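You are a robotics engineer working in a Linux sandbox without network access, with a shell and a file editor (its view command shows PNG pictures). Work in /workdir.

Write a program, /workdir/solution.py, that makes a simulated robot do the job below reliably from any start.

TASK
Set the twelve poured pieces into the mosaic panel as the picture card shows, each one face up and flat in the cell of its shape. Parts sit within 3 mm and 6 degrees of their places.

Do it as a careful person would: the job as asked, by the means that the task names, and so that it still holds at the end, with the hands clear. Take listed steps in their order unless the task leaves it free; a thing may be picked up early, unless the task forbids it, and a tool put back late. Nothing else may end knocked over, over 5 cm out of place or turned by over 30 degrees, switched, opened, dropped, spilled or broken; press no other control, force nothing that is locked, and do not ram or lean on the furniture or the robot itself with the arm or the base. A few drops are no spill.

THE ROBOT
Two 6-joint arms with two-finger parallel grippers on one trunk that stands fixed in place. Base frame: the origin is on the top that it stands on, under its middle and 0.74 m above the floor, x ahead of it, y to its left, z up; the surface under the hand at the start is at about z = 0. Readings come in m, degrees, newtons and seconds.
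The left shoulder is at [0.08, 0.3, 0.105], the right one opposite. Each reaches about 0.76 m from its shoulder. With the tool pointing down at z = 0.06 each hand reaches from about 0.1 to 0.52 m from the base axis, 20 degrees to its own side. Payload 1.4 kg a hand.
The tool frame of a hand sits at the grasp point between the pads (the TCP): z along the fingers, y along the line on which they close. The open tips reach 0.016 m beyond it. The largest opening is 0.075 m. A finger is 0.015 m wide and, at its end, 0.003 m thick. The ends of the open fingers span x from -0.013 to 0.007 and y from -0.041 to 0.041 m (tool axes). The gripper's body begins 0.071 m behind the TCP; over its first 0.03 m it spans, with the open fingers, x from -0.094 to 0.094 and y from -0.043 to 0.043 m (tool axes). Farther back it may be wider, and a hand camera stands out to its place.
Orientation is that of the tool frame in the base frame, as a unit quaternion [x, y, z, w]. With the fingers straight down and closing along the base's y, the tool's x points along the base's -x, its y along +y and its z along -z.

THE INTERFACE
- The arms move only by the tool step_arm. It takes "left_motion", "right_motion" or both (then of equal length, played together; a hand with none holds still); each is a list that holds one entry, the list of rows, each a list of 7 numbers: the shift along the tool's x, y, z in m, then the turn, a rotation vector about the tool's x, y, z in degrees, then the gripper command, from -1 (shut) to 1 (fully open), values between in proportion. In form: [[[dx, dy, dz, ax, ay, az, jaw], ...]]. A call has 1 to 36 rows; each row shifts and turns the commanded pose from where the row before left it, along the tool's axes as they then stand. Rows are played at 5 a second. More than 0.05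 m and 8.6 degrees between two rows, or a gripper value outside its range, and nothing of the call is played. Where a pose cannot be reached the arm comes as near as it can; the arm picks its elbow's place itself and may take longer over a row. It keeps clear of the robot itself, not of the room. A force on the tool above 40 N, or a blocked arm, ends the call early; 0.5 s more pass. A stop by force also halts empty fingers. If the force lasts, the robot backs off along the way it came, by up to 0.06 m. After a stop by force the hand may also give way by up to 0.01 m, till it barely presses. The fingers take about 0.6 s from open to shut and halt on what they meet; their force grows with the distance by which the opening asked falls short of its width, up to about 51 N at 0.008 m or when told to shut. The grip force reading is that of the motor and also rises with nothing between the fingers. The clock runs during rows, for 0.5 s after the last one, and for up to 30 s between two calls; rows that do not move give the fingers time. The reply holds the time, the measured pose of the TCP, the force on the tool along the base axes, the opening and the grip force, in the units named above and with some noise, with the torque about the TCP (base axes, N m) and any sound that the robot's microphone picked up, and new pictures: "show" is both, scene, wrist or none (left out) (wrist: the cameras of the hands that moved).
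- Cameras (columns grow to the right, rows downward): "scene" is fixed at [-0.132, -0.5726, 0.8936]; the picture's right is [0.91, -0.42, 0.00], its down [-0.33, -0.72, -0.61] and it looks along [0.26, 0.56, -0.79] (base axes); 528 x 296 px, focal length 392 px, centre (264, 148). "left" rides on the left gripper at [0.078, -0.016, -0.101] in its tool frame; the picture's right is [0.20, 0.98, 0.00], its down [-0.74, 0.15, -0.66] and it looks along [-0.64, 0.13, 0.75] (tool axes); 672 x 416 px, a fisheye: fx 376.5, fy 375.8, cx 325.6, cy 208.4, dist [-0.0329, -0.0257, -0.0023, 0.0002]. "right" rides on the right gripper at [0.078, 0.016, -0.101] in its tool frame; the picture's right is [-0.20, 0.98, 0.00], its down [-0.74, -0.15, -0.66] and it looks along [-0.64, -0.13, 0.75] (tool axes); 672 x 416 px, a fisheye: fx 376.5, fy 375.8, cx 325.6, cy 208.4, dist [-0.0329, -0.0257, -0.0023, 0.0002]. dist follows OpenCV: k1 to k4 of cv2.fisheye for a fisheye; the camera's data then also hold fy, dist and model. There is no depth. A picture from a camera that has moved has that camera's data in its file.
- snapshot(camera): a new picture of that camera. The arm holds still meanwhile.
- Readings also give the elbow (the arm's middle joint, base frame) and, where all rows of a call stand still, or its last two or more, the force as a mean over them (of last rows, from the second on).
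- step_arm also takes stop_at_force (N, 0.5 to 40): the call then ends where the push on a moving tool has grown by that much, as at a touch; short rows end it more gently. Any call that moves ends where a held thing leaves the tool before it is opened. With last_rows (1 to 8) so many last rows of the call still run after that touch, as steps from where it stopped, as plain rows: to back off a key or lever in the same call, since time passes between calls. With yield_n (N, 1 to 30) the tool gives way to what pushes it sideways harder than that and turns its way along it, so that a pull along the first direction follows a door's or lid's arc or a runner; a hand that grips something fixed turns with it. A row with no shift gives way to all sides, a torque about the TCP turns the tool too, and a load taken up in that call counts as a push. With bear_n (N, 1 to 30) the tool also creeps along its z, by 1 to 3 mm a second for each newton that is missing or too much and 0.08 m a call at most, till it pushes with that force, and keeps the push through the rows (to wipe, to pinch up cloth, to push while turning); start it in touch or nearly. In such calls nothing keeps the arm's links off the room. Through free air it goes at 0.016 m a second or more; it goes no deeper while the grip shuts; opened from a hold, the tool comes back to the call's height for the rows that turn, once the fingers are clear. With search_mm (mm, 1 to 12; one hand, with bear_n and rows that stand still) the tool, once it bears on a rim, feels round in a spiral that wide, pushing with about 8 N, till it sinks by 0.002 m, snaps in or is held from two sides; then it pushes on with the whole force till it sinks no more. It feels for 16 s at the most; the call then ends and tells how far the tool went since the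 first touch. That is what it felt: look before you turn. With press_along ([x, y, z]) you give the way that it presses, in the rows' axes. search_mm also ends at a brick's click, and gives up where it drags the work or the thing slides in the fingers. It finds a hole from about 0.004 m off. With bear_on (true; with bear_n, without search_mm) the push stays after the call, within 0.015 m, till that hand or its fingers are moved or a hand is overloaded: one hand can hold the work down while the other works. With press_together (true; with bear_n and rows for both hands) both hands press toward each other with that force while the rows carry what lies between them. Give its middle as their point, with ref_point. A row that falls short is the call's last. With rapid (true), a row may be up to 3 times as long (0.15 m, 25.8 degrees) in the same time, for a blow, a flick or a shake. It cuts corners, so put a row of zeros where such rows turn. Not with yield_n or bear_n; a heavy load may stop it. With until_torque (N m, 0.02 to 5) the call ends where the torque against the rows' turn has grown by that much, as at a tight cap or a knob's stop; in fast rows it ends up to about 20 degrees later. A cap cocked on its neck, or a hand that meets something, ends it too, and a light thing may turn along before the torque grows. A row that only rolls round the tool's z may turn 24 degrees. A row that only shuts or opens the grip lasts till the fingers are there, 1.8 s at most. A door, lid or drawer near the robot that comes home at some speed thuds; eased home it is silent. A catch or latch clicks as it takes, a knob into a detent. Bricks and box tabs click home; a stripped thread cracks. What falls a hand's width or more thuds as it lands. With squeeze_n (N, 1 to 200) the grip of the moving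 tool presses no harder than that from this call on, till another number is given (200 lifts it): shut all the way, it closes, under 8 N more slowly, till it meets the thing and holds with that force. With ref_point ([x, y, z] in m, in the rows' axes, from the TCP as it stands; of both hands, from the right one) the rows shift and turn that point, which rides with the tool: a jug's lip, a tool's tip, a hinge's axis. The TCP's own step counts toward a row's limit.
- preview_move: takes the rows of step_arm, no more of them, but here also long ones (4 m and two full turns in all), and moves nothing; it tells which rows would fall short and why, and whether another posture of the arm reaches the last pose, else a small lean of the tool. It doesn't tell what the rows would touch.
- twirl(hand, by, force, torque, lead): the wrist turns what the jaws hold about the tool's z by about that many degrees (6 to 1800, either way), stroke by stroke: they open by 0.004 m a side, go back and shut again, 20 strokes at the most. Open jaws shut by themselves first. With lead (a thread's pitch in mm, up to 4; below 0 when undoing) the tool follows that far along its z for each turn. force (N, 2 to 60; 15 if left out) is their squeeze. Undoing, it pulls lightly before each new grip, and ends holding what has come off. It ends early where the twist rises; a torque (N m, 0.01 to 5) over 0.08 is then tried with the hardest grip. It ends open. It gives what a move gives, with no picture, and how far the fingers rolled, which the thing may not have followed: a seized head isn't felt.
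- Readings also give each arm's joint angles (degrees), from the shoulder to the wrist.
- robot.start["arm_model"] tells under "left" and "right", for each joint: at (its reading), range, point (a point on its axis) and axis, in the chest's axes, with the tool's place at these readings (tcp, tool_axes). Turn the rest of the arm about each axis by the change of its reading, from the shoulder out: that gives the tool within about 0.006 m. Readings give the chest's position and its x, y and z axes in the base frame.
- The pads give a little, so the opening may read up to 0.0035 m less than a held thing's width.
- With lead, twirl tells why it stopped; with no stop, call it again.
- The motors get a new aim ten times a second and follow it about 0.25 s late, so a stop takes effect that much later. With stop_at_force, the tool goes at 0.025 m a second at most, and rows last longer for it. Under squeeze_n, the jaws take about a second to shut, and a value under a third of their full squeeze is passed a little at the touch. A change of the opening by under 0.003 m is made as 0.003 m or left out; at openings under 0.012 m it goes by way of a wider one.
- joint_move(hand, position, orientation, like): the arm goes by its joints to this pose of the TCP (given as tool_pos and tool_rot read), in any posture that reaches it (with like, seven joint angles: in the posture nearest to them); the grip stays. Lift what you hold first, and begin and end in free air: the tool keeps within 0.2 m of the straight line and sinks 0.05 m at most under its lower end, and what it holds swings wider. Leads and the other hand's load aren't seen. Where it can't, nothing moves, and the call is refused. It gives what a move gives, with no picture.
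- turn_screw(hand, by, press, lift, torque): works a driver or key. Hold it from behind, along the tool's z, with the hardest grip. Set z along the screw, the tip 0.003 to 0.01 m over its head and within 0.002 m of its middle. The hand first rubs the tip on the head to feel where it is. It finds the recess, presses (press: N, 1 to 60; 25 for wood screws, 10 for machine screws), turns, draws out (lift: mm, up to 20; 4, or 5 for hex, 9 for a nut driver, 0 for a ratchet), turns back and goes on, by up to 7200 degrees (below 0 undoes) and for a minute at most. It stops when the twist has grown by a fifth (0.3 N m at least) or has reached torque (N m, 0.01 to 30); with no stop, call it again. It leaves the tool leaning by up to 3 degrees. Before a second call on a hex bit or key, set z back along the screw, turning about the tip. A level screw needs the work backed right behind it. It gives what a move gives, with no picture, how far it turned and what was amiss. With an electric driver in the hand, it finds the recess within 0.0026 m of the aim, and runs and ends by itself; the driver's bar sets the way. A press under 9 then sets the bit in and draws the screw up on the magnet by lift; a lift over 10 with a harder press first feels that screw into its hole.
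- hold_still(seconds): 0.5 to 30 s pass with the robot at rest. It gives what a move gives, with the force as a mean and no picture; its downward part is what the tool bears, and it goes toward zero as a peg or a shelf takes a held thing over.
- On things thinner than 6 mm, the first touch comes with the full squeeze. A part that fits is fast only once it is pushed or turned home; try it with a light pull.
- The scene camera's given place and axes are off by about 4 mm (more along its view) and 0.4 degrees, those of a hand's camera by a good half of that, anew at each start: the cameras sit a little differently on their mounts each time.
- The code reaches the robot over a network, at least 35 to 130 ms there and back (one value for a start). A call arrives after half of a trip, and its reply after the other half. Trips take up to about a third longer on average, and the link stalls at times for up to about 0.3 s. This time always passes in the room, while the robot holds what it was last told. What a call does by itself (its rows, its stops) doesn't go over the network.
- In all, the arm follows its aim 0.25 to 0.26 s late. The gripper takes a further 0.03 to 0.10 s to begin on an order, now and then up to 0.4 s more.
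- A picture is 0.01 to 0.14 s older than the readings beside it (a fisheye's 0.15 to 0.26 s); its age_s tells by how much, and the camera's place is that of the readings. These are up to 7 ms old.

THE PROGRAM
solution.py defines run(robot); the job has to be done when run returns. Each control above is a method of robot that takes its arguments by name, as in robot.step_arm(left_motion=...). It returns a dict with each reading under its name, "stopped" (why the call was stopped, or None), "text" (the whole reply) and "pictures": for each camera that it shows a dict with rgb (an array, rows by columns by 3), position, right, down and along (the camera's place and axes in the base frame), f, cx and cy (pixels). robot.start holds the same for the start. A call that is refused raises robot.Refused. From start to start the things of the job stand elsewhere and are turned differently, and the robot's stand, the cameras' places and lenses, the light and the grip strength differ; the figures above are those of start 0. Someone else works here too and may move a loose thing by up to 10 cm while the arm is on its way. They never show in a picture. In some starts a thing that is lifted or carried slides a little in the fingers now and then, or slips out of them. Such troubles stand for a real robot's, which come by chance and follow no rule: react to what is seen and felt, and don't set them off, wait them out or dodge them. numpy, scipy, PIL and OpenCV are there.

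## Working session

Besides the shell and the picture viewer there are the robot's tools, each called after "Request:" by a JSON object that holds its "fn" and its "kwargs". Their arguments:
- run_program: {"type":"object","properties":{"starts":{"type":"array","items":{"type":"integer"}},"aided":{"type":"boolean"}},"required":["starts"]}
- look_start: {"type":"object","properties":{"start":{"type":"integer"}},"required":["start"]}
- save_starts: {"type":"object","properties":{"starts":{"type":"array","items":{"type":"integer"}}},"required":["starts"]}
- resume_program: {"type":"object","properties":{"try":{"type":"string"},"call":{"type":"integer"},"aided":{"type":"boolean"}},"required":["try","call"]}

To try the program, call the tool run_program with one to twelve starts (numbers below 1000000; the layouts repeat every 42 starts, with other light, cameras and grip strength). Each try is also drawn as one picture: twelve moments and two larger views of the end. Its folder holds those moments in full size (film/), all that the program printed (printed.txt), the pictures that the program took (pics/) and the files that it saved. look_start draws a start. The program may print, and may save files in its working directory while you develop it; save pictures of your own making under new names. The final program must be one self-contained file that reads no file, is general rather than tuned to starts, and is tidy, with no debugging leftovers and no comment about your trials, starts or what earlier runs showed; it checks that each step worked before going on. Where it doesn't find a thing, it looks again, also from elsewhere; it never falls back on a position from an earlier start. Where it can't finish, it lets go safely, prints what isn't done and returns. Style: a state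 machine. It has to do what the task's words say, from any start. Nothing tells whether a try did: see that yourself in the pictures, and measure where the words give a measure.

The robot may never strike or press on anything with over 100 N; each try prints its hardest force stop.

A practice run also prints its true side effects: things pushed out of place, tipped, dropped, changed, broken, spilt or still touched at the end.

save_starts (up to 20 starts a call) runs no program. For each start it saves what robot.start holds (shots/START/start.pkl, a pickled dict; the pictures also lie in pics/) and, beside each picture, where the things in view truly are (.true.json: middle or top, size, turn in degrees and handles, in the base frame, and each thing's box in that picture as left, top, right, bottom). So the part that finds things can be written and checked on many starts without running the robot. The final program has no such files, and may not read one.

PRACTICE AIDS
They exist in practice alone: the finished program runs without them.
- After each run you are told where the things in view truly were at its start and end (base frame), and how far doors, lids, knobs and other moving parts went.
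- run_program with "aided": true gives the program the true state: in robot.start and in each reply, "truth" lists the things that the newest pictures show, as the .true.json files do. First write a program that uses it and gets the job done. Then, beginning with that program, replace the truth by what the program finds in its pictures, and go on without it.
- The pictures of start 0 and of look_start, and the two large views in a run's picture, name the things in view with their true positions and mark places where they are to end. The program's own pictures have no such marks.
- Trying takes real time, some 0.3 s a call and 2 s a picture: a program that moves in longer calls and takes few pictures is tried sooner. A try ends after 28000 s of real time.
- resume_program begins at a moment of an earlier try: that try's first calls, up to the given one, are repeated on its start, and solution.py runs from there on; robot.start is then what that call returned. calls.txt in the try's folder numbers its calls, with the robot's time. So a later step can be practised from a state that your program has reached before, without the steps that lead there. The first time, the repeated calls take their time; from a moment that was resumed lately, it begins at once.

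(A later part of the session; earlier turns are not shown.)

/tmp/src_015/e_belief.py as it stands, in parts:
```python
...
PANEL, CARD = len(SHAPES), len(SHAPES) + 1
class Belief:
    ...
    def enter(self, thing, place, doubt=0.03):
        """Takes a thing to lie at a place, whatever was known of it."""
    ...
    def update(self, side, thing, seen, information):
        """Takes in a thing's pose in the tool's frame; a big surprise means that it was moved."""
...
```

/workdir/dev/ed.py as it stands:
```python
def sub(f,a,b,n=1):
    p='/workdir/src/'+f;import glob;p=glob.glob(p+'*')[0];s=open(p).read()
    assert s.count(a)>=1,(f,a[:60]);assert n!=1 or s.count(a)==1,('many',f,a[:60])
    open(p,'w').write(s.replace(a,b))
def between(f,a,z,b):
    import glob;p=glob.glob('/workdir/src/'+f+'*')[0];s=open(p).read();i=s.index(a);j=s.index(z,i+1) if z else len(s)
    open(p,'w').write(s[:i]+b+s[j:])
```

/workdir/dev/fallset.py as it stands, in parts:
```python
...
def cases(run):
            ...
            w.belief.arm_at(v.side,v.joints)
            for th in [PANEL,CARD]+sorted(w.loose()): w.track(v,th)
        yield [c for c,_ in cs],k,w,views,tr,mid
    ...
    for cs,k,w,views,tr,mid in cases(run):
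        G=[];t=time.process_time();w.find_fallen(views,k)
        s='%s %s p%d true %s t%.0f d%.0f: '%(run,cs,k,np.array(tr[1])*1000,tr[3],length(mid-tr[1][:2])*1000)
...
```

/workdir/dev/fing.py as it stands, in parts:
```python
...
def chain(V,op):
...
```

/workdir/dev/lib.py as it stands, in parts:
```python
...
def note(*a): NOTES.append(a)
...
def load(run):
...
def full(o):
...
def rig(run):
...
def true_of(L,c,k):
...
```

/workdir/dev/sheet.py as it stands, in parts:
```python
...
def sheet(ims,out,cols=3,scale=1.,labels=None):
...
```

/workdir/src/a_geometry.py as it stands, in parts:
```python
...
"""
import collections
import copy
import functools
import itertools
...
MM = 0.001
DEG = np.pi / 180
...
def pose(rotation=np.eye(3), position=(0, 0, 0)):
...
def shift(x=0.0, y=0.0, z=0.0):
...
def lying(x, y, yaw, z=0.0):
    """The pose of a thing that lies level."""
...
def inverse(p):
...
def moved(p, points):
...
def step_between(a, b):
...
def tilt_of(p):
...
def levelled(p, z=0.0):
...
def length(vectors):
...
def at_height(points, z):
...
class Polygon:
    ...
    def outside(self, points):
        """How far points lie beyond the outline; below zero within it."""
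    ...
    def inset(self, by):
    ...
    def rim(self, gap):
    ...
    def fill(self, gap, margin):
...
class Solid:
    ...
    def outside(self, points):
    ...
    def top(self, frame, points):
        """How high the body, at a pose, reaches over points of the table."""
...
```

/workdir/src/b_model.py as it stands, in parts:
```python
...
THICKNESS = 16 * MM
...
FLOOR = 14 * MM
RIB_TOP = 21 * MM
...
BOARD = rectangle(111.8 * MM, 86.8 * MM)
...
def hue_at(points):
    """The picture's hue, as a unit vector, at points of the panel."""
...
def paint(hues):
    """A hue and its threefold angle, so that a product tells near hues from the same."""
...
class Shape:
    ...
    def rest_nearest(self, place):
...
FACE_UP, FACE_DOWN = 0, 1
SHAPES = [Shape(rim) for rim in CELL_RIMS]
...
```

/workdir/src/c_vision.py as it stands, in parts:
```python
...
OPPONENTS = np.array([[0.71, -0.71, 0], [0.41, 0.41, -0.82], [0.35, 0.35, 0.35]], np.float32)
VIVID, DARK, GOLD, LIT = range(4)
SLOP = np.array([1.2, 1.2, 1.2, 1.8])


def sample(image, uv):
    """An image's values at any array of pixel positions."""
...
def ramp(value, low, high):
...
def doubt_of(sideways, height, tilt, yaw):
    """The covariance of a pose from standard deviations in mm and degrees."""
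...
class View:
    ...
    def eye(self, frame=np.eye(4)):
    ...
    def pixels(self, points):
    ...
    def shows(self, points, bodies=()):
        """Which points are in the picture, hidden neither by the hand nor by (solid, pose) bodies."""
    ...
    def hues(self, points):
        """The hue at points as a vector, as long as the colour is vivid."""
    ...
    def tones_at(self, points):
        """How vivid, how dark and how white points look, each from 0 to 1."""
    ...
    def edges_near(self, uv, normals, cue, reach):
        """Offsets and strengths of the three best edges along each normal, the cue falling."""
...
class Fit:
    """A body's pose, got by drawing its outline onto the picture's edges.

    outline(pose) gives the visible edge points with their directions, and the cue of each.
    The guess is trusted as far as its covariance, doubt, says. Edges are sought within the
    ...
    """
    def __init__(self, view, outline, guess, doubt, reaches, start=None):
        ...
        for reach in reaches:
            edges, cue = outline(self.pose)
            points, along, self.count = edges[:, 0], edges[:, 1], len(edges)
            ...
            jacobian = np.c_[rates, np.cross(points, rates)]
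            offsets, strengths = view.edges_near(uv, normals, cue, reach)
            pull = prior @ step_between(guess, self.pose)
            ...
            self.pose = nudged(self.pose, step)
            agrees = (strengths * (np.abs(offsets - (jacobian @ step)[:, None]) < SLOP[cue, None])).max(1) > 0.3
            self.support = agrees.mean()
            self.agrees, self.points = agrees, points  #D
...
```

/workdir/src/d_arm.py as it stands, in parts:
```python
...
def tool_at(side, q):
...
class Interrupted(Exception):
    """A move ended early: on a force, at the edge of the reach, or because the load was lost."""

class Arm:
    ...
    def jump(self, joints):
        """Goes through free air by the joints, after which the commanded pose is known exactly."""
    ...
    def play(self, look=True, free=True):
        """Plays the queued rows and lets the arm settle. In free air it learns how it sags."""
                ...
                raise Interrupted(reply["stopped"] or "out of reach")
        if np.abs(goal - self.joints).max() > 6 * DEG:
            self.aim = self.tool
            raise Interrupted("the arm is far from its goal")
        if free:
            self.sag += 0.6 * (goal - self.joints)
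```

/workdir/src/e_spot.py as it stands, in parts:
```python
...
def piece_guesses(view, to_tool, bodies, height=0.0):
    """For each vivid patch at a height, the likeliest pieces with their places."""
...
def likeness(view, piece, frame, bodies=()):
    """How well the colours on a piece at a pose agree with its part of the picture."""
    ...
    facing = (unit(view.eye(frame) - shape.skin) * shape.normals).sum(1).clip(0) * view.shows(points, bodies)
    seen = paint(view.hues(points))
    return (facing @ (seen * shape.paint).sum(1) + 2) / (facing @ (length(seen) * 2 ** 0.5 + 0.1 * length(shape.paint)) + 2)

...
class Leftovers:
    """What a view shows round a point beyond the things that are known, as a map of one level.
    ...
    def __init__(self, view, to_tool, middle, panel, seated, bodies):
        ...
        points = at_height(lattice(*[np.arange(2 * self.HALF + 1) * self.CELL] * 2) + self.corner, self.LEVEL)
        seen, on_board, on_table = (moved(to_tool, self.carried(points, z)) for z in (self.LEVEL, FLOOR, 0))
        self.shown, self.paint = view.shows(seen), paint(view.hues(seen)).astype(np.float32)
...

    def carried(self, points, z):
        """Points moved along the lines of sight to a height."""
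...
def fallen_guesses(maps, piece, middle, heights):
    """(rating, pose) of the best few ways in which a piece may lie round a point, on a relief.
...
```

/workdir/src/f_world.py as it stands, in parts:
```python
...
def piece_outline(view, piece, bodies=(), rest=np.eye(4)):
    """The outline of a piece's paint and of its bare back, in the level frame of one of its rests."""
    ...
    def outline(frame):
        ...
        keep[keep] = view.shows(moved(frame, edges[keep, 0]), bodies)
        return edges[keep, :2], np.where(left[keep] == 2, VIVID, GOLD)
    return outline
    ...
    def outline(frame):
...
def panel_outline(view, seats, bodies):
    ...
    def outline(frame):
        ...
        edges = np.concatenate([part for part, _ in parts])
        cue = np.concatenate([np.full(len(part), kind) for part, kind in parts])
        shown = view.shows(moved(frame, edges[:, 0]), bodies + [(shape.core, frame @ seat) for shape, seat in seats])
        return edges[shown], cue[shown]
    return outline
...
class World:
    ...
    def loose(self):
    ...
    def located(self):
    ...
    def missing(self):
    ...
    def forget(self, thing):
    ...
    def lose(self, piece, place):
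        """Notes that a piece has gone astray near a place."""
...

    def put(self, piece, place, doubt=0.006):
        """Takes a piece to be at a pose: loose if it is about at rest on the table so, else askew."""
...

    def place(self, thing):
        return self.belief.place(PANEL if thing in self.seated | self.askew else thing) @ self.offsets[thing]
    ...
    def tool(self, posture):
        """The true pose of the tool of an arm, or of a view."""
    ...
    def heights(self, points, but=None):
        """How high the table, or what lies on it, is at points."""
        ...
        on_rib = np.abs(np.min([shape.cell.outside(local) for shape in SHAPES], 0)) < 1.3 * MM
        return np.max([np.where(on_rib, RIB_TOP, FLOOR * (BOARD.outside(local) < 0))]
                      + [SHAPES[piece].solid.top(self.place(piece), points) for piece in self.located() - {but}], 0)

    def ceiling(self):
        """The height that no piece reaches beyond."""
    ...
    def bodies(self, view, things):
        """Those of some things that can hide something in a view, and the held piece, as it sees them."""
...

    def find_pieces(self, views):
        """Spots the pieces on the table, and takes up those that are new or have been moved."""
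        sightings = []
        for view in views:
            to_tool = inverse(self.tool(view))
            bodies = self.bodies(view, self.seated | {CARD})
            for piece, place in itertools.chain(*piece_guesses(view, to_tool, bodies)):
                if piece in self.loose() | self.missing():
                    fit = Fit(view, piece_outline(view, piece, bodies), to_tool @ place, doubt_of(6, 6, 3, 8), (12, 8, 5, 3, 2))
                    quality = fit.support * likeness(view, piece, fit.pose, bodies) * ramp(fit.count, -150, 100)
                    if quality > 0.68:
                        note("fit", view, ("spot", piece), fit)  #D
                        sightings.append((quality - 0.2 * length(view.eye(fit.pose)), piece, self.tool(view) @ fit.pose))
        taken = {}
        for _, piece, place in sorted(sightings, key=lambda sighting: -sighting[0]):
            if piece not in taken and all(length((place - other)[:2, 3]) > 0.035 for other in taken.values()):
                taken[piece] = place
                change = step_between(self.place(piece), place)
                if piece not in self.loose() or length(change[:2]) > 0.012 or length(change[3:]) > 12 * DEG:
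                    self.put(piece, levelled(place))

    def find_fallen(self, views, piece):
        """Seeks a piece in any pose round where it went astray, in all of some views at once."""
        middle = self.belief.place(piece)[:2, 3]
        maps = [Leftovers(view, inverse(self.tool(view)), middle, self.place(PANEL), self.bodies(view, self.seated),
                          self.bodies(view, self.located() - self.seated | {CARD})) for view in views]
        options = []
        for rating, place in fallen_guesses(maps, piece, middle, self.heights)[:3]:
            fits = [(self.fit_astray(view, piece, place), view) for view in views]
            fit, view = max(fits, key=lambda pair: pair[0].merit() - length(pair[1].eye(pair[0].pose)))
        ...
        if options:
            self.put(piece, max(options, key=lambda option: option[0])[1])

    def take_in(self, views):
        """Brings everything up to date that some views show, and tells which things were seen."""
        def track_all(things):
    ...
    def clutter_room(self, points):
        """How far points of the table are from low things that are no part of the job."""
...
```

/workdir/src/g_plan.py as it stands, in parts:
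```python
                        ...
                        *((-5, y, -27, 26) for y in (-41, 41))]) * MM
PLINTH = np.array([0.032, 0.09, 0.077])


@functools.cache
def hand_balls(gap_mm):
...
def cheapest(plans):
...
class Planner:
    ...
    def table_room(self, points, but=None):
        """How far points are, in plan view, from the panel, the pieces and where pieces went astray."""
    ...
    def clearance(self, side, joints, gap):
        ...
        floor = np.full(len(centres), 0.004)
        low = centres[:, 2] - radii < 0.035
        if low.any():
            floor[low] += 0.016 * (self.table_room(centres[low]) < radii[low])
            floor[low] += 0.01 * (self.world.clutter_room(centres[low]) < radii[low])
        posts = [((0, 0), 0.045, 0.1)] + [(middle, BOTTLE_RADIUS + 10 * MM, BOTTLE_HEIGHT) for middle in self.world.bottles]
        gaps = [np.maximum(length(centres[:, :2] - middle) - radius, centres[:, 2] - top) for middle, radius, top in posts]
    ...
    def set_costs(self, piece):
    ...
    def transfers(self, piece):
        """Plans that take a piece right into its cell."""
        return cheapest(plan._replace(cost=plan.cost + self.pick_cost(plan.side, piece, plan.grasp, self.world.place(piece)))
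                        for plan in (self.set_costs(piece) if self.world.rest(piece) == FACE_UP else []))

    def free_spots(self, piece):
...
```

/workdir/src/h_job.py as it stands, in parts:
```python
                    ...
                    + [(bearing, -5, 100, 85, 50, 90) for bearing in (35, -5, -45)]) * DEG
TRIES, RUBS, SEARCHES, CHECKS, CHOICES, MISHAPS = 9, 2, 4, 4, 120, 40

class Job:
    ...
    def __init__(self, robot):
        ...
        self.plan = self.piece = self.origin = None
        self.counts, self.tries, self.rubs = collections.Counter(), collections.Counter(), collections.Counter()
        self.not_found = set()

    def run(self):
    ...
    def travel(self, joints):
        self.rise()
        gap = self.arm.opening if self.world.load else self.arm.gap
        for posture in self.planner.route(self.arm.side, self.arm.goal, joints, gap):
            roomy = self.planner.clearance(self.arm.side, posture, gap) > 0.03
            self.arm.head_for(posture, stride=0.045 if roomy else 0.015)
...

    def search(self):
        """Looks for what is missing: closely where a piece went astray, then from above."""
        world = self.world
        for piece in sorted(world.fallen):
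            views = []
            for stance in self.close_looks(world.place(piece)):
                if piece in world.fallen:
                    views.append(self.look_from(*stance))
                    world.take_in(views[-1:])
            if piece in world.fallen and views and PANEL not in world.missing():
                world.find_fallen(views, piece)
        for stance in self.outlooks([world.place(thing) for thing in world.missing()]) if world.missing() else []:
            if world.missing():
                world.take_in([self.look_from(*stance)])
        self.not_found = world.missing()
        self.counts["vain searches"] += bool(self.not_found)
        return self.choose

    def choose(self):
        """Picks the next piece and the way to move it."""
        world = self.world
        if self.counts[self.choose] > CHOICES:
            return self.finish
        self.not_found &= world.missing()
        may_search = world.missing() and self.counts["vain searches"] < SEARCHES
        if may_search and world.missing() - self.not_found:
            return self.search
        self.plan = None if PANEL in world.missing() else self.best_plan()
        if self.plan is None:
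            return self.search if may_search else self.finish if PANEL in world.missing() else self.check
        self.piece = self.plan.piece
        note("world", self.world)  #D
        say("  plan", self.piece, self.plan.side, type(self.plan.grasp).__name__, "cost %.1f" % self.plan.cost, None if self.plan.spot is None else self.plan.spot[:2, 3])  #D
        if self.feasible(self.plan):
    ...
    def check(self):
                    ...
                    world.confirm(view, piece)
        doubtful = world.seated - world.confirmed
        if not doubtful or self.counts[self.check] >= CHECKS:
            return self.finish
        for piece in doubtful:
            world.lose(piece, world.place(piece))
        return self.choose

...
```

```bash
cd /workdir/dev; cat > /tmp/s7.py <<'E'
import sys; sys.path.insert(0,'/workdir/dev')
from fallset import *
for cs,k,w,views,tr,mid in cases('016_start16'):
    print(cs,k,w.loose(),w.place(11)[:2,3],w.place(CARD)[:2,3],mid)
    maps = [Leftovers(view, inverse(w.tool(view)), mid, w.place(PANEL), w.bodies(view, w.seated), w.bodies(view, w.located() - w.seated | {CARD})) for view in views]
    ims=[]
    for m in maps:
        ims+=[np.dstack([m.paint[...,0]*.5+.5,m.paint[...,1]*.5+.5,m.novel*1.])*m.shown[...,None]]
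    for m in maps: ims+=[np.dstack([m.contrast,m.contrast,(-m.bare).clip(0,1)])*m.shown[...,None]]
    sheet([cv2.resize((i*255).astype(np.uint8),None,fx=1.5,fy=1.5) for i in ims],'/tmp/a.png',3)
    for r,p in fallen_guesses(maps,k,mid,w.heights): print(r,SHAPES[k].rest_nearest(p),p[:3,3])
    break
L,N=load('016_start18')
print([ (c,true_of(L,c,2)) for c in (75,85,95)])
E
python /tmp/s7.py
```

```text
[47, 48, 49] 2 {0, 1, 3, 4, 5, 7, 8, 9, 10, 11} [0.38 0.13] [0.54 0.22] [0.41 0.22]
0.5232490281336896 0 [0.47 0.12 0.  ]
0.366116368180518 2 [0.48 0.12 0.02]
0.25103871217632573 5 [0.48 0.12 0.02]
0.20456512676457428 4 [0.47 0.12 0.02]
0.17798681917648124 3 [0.47 0.13 0.02]
0.12081207842276917 1 [0.5  0.21 0.02]
[(75, (75, [0.228, -0.006, 0.008], 95.0, 0)), (85, (85, [0.228, -0.006, 0.008], 95.0, 0)), (95, (95, [0.297, 0.07, 0.022], -90.0, 0))]
```

View /tmp/a.png

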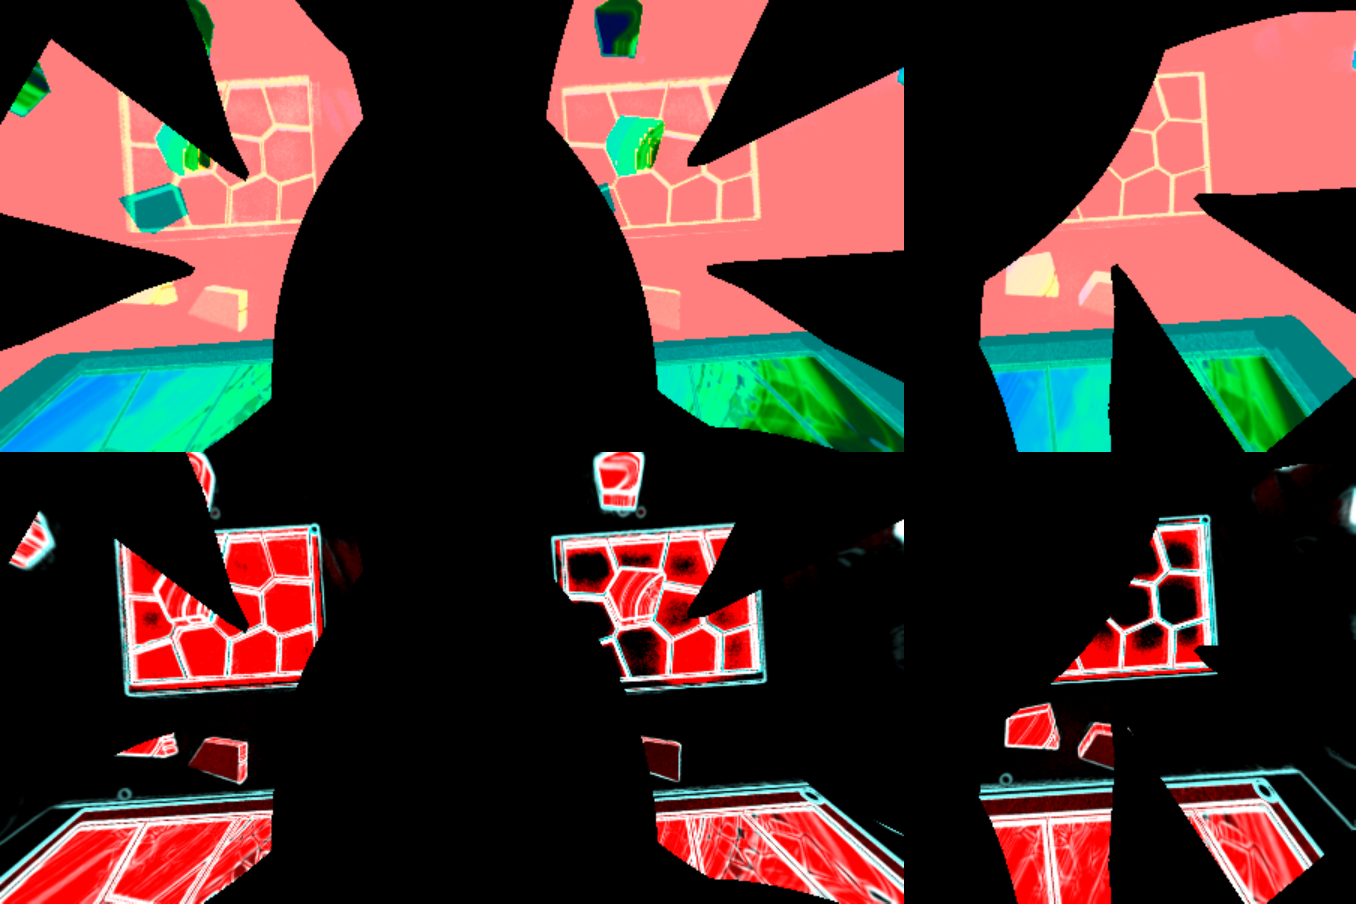

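```bash
cd /workdir/dev; cp -r ../src /tmp/src_016; cat > /tmp/ed1.py <<'E'
import sys; sys.path.insert(0,'/workdir/dev')
from ed import *
sub('a_','import collections\n','import collections\nimport contextlib\n')
sub('c_','''VIVID, DARK, GOLD, LIT = range(4)
SLOP = np.array([1.2, 1.2, 1.2, 1.8])
''','''# Kinds of edge by what lies within: the cue that falls there, by how many pixels it may be off, its weight.
VIVID, DARK, GOLD, LIT, BARE = range(5)
CUE, SLOP, WEIGHT = np.array([0, 1, 2, 3, 2]), np.array([1.2, 1.2, 1.2, 1.8, 1.5]), np.array([1, 1, 1, 1, 0.3])
''')
sub('c_','''            edges, cue = outline(self.pose)''','''            edges, kinds = outline(self.pose)''')
sub('c_','''view.edges_near(uv, normals, cue, reach)''','''view.edges_near(uv, normals, CUE[kinds], reach)''')
sub('c_','''SLOP[cue, None]''','''SLOP[kinds, None]''')
sub('c_','''self.support = agrees.mean()''','''self.support = np.average(agrees, weights=WEIGHT[kinds])''')
sub('c_','and the cue of each.','and the kind of each.')
sub('f_','np.where(left[keep] == 2, VIVID, GOLD)','np.where(left[keep] == 2, VIVID, BARE)')
sub('f_','''        cue = np.concatenate([np.full(len(part), kind) for part, kind in parts])''','''        kinds = np.concatenate([np.full(len(part), kind) for part, kind in parts])''')
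sub('f_','cue[shown]','kinds[shown]')
sub('e_spot','''    seen = paint(view.hues(points))
''','''    hues = view.hues(points)
    seen = paint(hues) * np.where(shape.normals[:, 2] < 0, ramp(length(hues), 0.8, 1), 1)[:, None]
''')
between('e_spot','''        seen, on_board, on_table =''','''    def carried''','''        seen, on_table = moved(to_tool, points), moved(to_tool, self.carried(points, 0))
        self.shown, self.paint = view.shows(seen), paint(view.hues(seen)).astype(np.float32)
        self.contrast = sample(view.contrast, view.pixels(seen)) * self.shown
        pictured = (self.paint * paint(hue_at(moved(inverse(panel), points)))).sum(-1) > 0.7 * length(self.paint)
        self.novel = view.shows(on_table, bodies) & (view.shows(on_table, seated) | ~pictured)
        self.bare = -ramp(view.tones_at(seen)[0], 0.6, 1) - 0.5 * self.contrast

''')
# arm
sub('d_','''        if np.abs(goal - self.joints).max() > 6 * DEG:
            self.aim = self.tool
            raise Interrupted("the arm is far from its goal")
        if free:
            self.sag += 0.6 * (goal - self.joints)
''','''        short = length((tool_at(self.side, goal) - self.tool)[:3, 3])
        force = length(reply.get(self.hand + "_mean force", reply[self.hand + "_ft_force"]))
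        if short > 0.03 or free and short > 3 * MM and force > 7.5:
            raise Interrupted("something is in the way")
        if free:
            self.sag = np.clip(self.sag + 0.6 * (goal - self.joints), -1.7 * DEG, 1.7 * DEG)
''')
sub('d_','''"""A move ended early: on a force, at the edge of the reach, or because the load was lost."""''','''"""A move fell short: something was in the way, the reach ended or the load was lost."""''')
# world
between('f_','''    def put(self''','''    def place(self''','''    def lies_on_table(self, piece, place):
        """Whether a piece at a pose is about in one of its rests, with nothing else under it."""
        shape = SHAPES[piece]
        level = place @ inverse(shape.rests[shape.rest_nearest(place)])
        core = moved(place, at_height(shape.outline.inset(4 * MM).rim(4 * MM), THICKNESS / 2))
        return tilt_of(level) < 11 * DEG and not self.heights(core, piece).any()

    def put(self, piece, place, doubt=0.006):
        """Takes a piece to be at a pose."""
        self.forget(piece)
        rest = SHAPES[piece].rests[SHAPES[piece].rest_nearest(place)]
        if self.lies_on_table(piece, place) or PANEL in self.missing():
            self.belief.enter(piece, place @ inverse(rest), doubt)
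            self.offsets[piece] = rest
        else:
            self.askew.add(piece)
            self.offsets[piece] = inverse(self.place(PANEL)) @ place

''')
sub('f_','''        return np.max([np.where(on_rib, RIB_TOP, FLOOR * (BOARD.outside(local) < 0))]
                      + [SHAPES[piece].solid.top(self.place(piece), points) for piece in self.located() - {but}], 0)
''','''        panel = np.where(on_rib, RIB_TOP, FLOOR * (BOARD.outside(local) < 0)) * (PANEL in self.belief.known)
        return np.max([panel] + [SHAPES[piece].solid.top(self.place(piece), points) for piece in self.located() - {but}], 0)
''')
between('f_','''    def find_pieces''','''        maps = [Leftovers''','''    def find_pieces(self, views):
        """Spots the pieces that lie face up, and takes up those that were missing or have been moved."""
        sought = self.missing() | {piece for piece in self.loose() if self.rest(piece) == FACE_UP}
        sightings = []
        for view in views:
            to_tool = inverse(self.tool(view))
            bodies = self.bodies(view, self.located() - sought | {CARD})
            for piece, place in itertools.chain(*piece_guesses(view, to_tool, bodies)):
                if piece in sought and (piece not in self.loose() or length((place - self.place(piece))[:2, 3]) < 0.15):
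                    fit = Fit(view, piece_outline(view, piece, bodies), to_tool @ place, doubt_of(6, 6, 3, 8), (12, 8, 5, 3, 2))
                    quality = fit.support * likeness(view, piece, fit.pose, bodies) * ramp(fit.count, -150, 100)
                    if quality > 0.68:
                        note("fit", view, ("spot", piece), fit)  #D
                        sightings.append((quality - 0.2 * length(view.eye(fit.pose)), piece, view, self.tool(view) @ fit.pose))
        taken = {}
        for _, piece, view, place in sorted(sightings, key=lambda sighting: -sighting[0]):
            if piece in taken or any(length((place - other)[:2, 3]) < 0.035 for other in taken.values()):
                continue
            change = step_between(self.place(piece), place)
            if self.lies_on_table(piece, place):
                taken[piece] = place
                if piece not in self.loose() or length(change[:2]) > 0.012 or length(change[3:]) > 12 * DEG:
                    self.put(piece, place)
            elif piece in self.fallen and self.find_fallen([view], piece, place[:2, 3]):
                taken[piece] = place

    def find_fallen(self, views, piece, middle):
        """Seeks a piece in any pose round a point, in all of some views at once."""
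''')
sub('f_','''            self.put(piece, max(options, key=lambda option: option[0])[1])

''','''            self.put(piece, max(options, key=lambda option: option[0])[1])
        return bool(options)

''')
# planner
sub('g_','''        low = centres[:, 2] - radii < 0.035
        if low.any():
            floor[low] += 0.016 * (self.table_room(centres[low]) < radii[low])
            floor[low] += 0.01 * (self.world.clutter_room(centres[low]) < radii[low])
''','''        low = centres[:, 2] - radii < 0.06
        if low.any():
            clutter_height = np.where((centres[low, 0] > PLATES_END) & (radii[low] > 0.013), 0.04, 0.01)
            floor[low] += np.maximum(0.016 * (self.table_room(centres[low]) < radii[low]),
                                     clutter_height * (self.world.clutter_room(centres[low]) < radii[low]))
''')
sub('g_','''PLINTH = np.array([0.032, 0.09, 0.077])
''','''PLINTH = np.array([0.032, 0.09, 0.077])
# Up to this x, what is on the table are the robot's own flat mounting plates.
PLATES_END = 0.15
''')
sub('g_','''        """Plans that take a piece right into its cell."""
        return cheapest(plan._replace(cost=plan.cost + self.pick_cost(plan.side, piece, plan.grasp, self.world.place(piece)))
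                        for plan in (self.set_costs(piece) if self.world.rest(piece) == FACE_UP else []))
''','''        """Plans that take a piece right into its cell, if it lies face up and nothing covers that."""
        world, shape = self.world, SHAPES[piece]
        cell = moved(world.place(PANEL) @ shape.seat, at_height(shape.outline.fill(5 * MM, 2 * MM), 0))
        if world.rest(piece) != FACE_UP or world.heights(cell, piece).max() > RIB_TOP:
            return []
        return cheapest(plan._replace(cost=plan.cost + self.pick_cost(plan.side, piece, plan.grasp, world.place(piece)))
                        for plan in self.set_costs(piece))
''')
# job
sub('h_','''        self.counts, self.tries, self.rubs = collections.Counter(), collections.Counter(), collections.Counter()
        self.not_found = set()
''','''        self.counts, self.tries, self.rubs, self.searches = (collections.Counter() for _ in range(4))
''')
sub('h_','TRIES, RUBS, SEARCHES, CHECKS, CHOICES, MISHAPS = 9, 2, 4, 4, 120, 40','TRIES, RUBS, SEARCHES, CHECKS, CHOICES, MISHAPS = 12, 2, 5, 4, 160, 40')
between('h_','''    def search(self)''','''        self.piece = self.plan.piece''','''    def search(self):
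        """Looks for what is missing: closely where a piece went astray or, later, round there; then from above."""
        world = self.world
        for piece in sorted(world.fallen):
            turn_no = self.searches[piece]
            place = levelled(world.place(piece)) @ lying(0, 0, turn_no * 90 * DEG) @ shift(x=0.09 * (turn_no > 0))
            views = []
            for stance in self.close_looks(place):
                if piece in world.fallen:
                    views.append(self.look_from(*stance))
                    world.take_in(views[-1:])
            if piece in world.fallen and views and PANEL not in world.missing():
                world.find_fallen(views, piece, place[:2, 3])
        if any(self.searches[thing] % 2 == 0 for thing in world.missing()):
            for stance in self.outlooks([world.place(thing) for thing in world.missing()]):
                if world.missing():
                    world.take_in([self.look_from(*stance)])
        self.searches.update(world.missing())
        return self.choose

    def choose(self):
        """Picks the next piece and the way to move it."""
        world = self.world
        if self.counts[self.choose] > CHOICES:
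            return self.finish
        self.searches = collections.Counter({thing: self.searches[thing] for thing in world.missing()})
        least_sought = min(self.searches.values(), default=SEARCHES)
        if least_sought == 0:
            return self.search
        self.plan = None if PANEL in world.missing() else self.best_plan()
        if self.plan is None:
            return self.search if least_sought < SEARCHES else self.finish if PANEL in world.missing() else self.check
''')
sub('h_','''        self.rise()
        arm.play(look=False, free=False)
        arm.jump(arm.joints)
''','''        with contextlib.suppress(Interrupted):
            self.steer(self.above(self.aimed_tool(), max(self.height(self.aimed_tool()), world.ceiling()) + 20 * MM), stride=0.015)
            arm.play(look=False, free=False)
        with contextlib.suppress(self.robot.Refused):
            arm.jump(arm.joints)
''')
sub('h_','''        doubtful = world.seated - world.confirmed
        if not doubtful or self.counts[self.check] >= CHECKS:
            return self.finish
        for piece in doubtful:
            world.lose(piece, world.place(piece))
''','''        doubtful = world.located() - world.confirmed
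        if not doubtful or self.counts[self.check] >= CHECKS:
            return self.finish
        for piece in doubtful:
            world.lose(piece, world.place(piece))
            self.planner.barred.pop(piece, None)
''')
E
python /tmp/ed1.py; sed -i 's/w.find_fallen(views,k)/w.find_fallen(views,k,mid)/; s/            for th in \[PANEL,CARD\]+sorted(w.loose()): w.track(v,th)/            w.track(v,PANEL);w.track(v,CARD);w.fallen.discard(k);w.find_pieces([v]);w.lose(k,lying(*mid,0));[w.track(v,th) for th in w.loose()]/' fallset.py
(python fallset.py 016_start10 016_start11 016_start13 > /tmp/o1 2>&1 &  python fallset.py 016_start16 016_start17 016_start18 > /tmp/o2 2>&1; wait; cat /tmp/o1 /tmp/o2); python - <<'E'
from lib import *
L,N,view=rig('016_start16');n=[n for n in N if n[1]=='fit' and n[2]==291 and n[4]==10][0];v=view(291);s=SHAPES[10]
for r in s.rests[2:]:
    print(v.tones_at(moved(n[5]@r,s.skin[s.normals[:,2]<0]))[0].mean(),likeness(v,10,n[5]@r),Fit(v,piece_outline(v,10,(),r),n[5],doubt_of(1,1,1,1),(3,2)).support)
E
```

```text
016_start10 [39, 40, 41] p5 true [176. -93.   8.] t180 d93: loose err [-8.  1.  0.] tilt 180 0.27/r1/0.96 0.03/r3/0.0 0.03/r4/0.0 4.3s
016_start10 [56, 57, 58] p1 true [459. 255.   8.] t0 d77: loose err [-7.  8.  0.] tilt 0 0.27/r0/0.94 0.08/r5/0.46 0.07/r4/0.38 5.2s
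016_start11 [38, 39, 40] p6 true [444. 215.  21.] t27 d17: askew err [10. -8.  0.] tilt 27 0.84/r0/0.97 0.44/r0/0.99 0.26/r0/0.76 4.6s
016_start11 [50, 51, 52] p6 true [450. 220.  19.] t23 d19: askew err [11. -9.  0.] tilt 25 0.89/r0/1.0 0.45/r0/0.96 0.28/r4/0.71 4.3s
016_start11 [81, 83, 85] p5 true [467.  82.   8.] t180 d90: loose err [ 10. -12.   0.] tilt 180 0.34/r1/0.98 0.03/r4/0.0 0.02/r2/0.0 4.9s
016_start11 [104, 105, 106] p4 true [ 329. -190.    8.] t180 d131: loose err [ 4. -8.  0.] tilt 180 0.12/r1/0.87 0.11/r3/0.0 0.10/r7/0.0 5.0s
016_start11 [133, 134] p1 true [574. 406.   8.] t180 d64: loose err [ 13. -12.   0.] tilt 180 0.40/r1/0.82 0.05/r5/0.0 0.04/r3/0.0 3.1s
016_start11 [237, 238, 239] p10 true [450. 436.  38.] t4 d37: NOT FOUND 0.62/r4/0.57 0.61/r5/0.47 0.55/r4/0.48 5.3s
016_start11 [323, 324, 326] p5 true [443.  79.   8.] t180 d22: loose err [ 6. -9.  0.] tilt 180 0.51/r1/0.97 -0.10/r2/0.0 -0.10/r4/0.03 5.1s
016_start13 [37, 38, 40] p0 true [ 457. -179.   17.] t27 d33: askew err [19. -1. -0.] tilt 27 0.76/r0/1.0 0.50/r2/0.63 0.08/r5/0.28 3.8s
016_start13 [59, 60, 61] p4 true [ 277. -135.   16.] t19 d12: askew err [18. -2. -1.] tilt 20 1.20/r0/0.99 0.91/r0/0.98 0.66/r0/0.72 5.0s
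016_start13 [100, 101, 102] p6 true [318.  78.  38.] t0 d15: askew err [18.  0. -0.] tilt 0 1.14/r0/1.0 0.20/r5/0.37 0.20/r4/0.38 4.4s
016_start16 [47, 48, 49] p2 true [493. 202.   8.] t180 d86: loose err [0. 8. 0.] tilt 180 0.31/r1/0.99 0.05/r3/0.34 0.02/r2/0.5 4.2s
016_start17 [42, 43, 44] p6 true [334.  34.  16.] t21 d17: askew err [ 5.  4. -1.] tilt 20 1.14/r0/1.0 0.67/r0/1.0 0.52/r6/0.48 5.1s
016_start17 [80, 81, 83] p10 true [523. 166.  21.] t27 d39: askew err [ 3.  9. -1.] tilt 27 0.44/r0/0.99 0.18/r1/0.8 0.02/r3/0.0 4.6s
016_start17 [98, 99, 100] p10 true [525. 177.  20.] t29 d22: askew err [ 2.  9. -2.] tilt 29 0.43/r0/0.98 0.15/r1/0.64 0.02/r2/0.0 4.8s
016_start17 [114, 115, 116] p10 true [516. 224.  15.] t18 d35: askew err [ 1. 10. -1.] tilt 18 0.79/r0/1.0 0.20/r0/0.68 0.03/r2/0.23 4.7s
016_start17 [137, 138, 139] p9 true [357. 388.   8.] t180 d25: loose err [-5.  8.  0.] tilt 180 0.28/r1/0.95 0.15/r4/0.02 0.13/r5/0.0 4.6s
016_start18 [40, 41, 42] p0 true [282.  30.  38.] t0 d7: askew err [9. 1. 1.] tilt 1 0.99/r0/1.0 0.44/r2/0.65 0.31/r3/0.55 4.0s
016_start18 [58, 59, 61] p6 true [ 176. -175.   23.] t90 d43: loose err [ 8. -4.  0.] tilt 90 0.50/r6/0.99 0.35/r5/0.91 0.08/r1/0.48 4.7s
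016_start18 [105, 106, 107] p1 true [ 55. -49.   8.] t180 d89: loose err [ 8. -1.  0.] tilt 180 0.26/r1/0.88 0.05/r0/0.0 0.04/r5/0.0 5.1s
0.32576704 0.4646968178555637 0.17349218168279973
0.32346022 0.37677043254462134 0.13554216867469882
0.31773934 0.17758156081794488 0.39008419083255386
0.32059976 0.1096906913845269 0.19065420560747662
0.3243368 0.6937137533384711 0.817365269461078
```

```bash
cd /workdir; ls; wc -l src/*; ls dev; cat dev/build.py; cat dev/e8.py
```

```text
dev
pics
runs
shots
solution.py
src
start0
   199 src/a_geometry.py
   155 src/b_model.py
   165 src/c_vision.py
   134 src/d_arm.py
   102 src/e_belief.py
   209 src/e_spot.py
   392 src/f_world.py
   329 src/g_plan.py
   462 src/h_job.py
  2147 total
brief.py
build.py
cam.py
common.py
cover.py
ctl.py
e1.py
e2.py
e3.py
e4.py
e5.py
e6.py
e7.py
e8.py
ed.py
fallset.py
fing.py
fit2.py
fitpanel.py
hue.py
hues.txt
k0.py
kin.py
layouts.py
lib.py
mounts.pkl
moved.py
pan.py
panel.pkl
panel2.pkl
pc.pkl
pc.py
rec.py
selfc.py
selfc2.py
sheet.py
show.py
slips.py
t.py
tex.pkl
import sys,glob,re
mode=sys.argv[1]
s=''.join(open(f).read() for f in sorted(glob.glob('/workdir/src/[a-z]_*.py')))
if mode=='final':
    s=''.join(l for l in s.splitlines(True) if not l.rstrip().endswith('#D'))
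else:
    for f in sys.argv[2:]: s+='\n\n'+open(f).read()
    s+=open('/workdir/dev/rec.py').read()
compile(s,'solution.py','exec');open('/workdir/solution.py','w').write(s);print(len(s.splitlines()),'lines')
# practice experiment: throw some pieces so that they land anyhow
THROWN = set()
plain_carry = Job.carry
DICE = []


def carry(self):
    if not DICE: DICE.append(np.random.default_rng(int(self.robot.start["left_tool_pos"][2] * 1e4)))
    rng = DICE[0]
    if self.piece in THROWN or len(THROWN) >= 4 or self.counts[self.carry] < 2:
        return plain_carry(self)
    THROWN.add(self.piece)
    mode = (len(THROWN) + int(self.robot.start["left_tool_pos"][2] * 1e4)) % 4
    side = self.arm.side
    panel = self.world.place(PANEL)
    for _ in range(3000):
        if mode in (0, 2):
            spots = self.planner.free_spots(self.piece); p = spots[rng.integers(len(spots))][1]; z = rng.uniform(0.06, 0.11); lean = -rng.uniform(55, 85)
        elif mode == 1:
            p = moved(panel, np.array([rng.uniform(-.09, .09), rng.uniform(-.07, .07), 0]))[:2]; z = 0.065; lean = -rng.uniform(0, 30)
        else:
            rim = BOARD.inset(-0.002).rim(0.01); p = moved(panel, at_height(rim[rng.integers(len(rim))], 0))[:2]; z = 0.06; lean = -rng.uniform(0, 15)
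        tool = lying(*p, rng.uniform(-np.pi, np.pi), z) @ pose(DOWN @ about_y(lean * DEG))
        if self.planner.rate(side, tool, OPEN) < 2: break
    else:
        return plain_carry(self)
    self.travel(self.belief.joints(side, tool))
    self.look()
    say("  throw", mode, p, z, lean)
    self.arm.gap = OPEN; self.arm.wait(5); self.arm.play(look=False)
    self.world.lose(self.piece, self.world.tool(self.arm) @ self.world.load.in_hand); self.world.load = None
    self.rise()
    self.world.take_in([self.look()])
    return self.choose


Job.carry = carry
```

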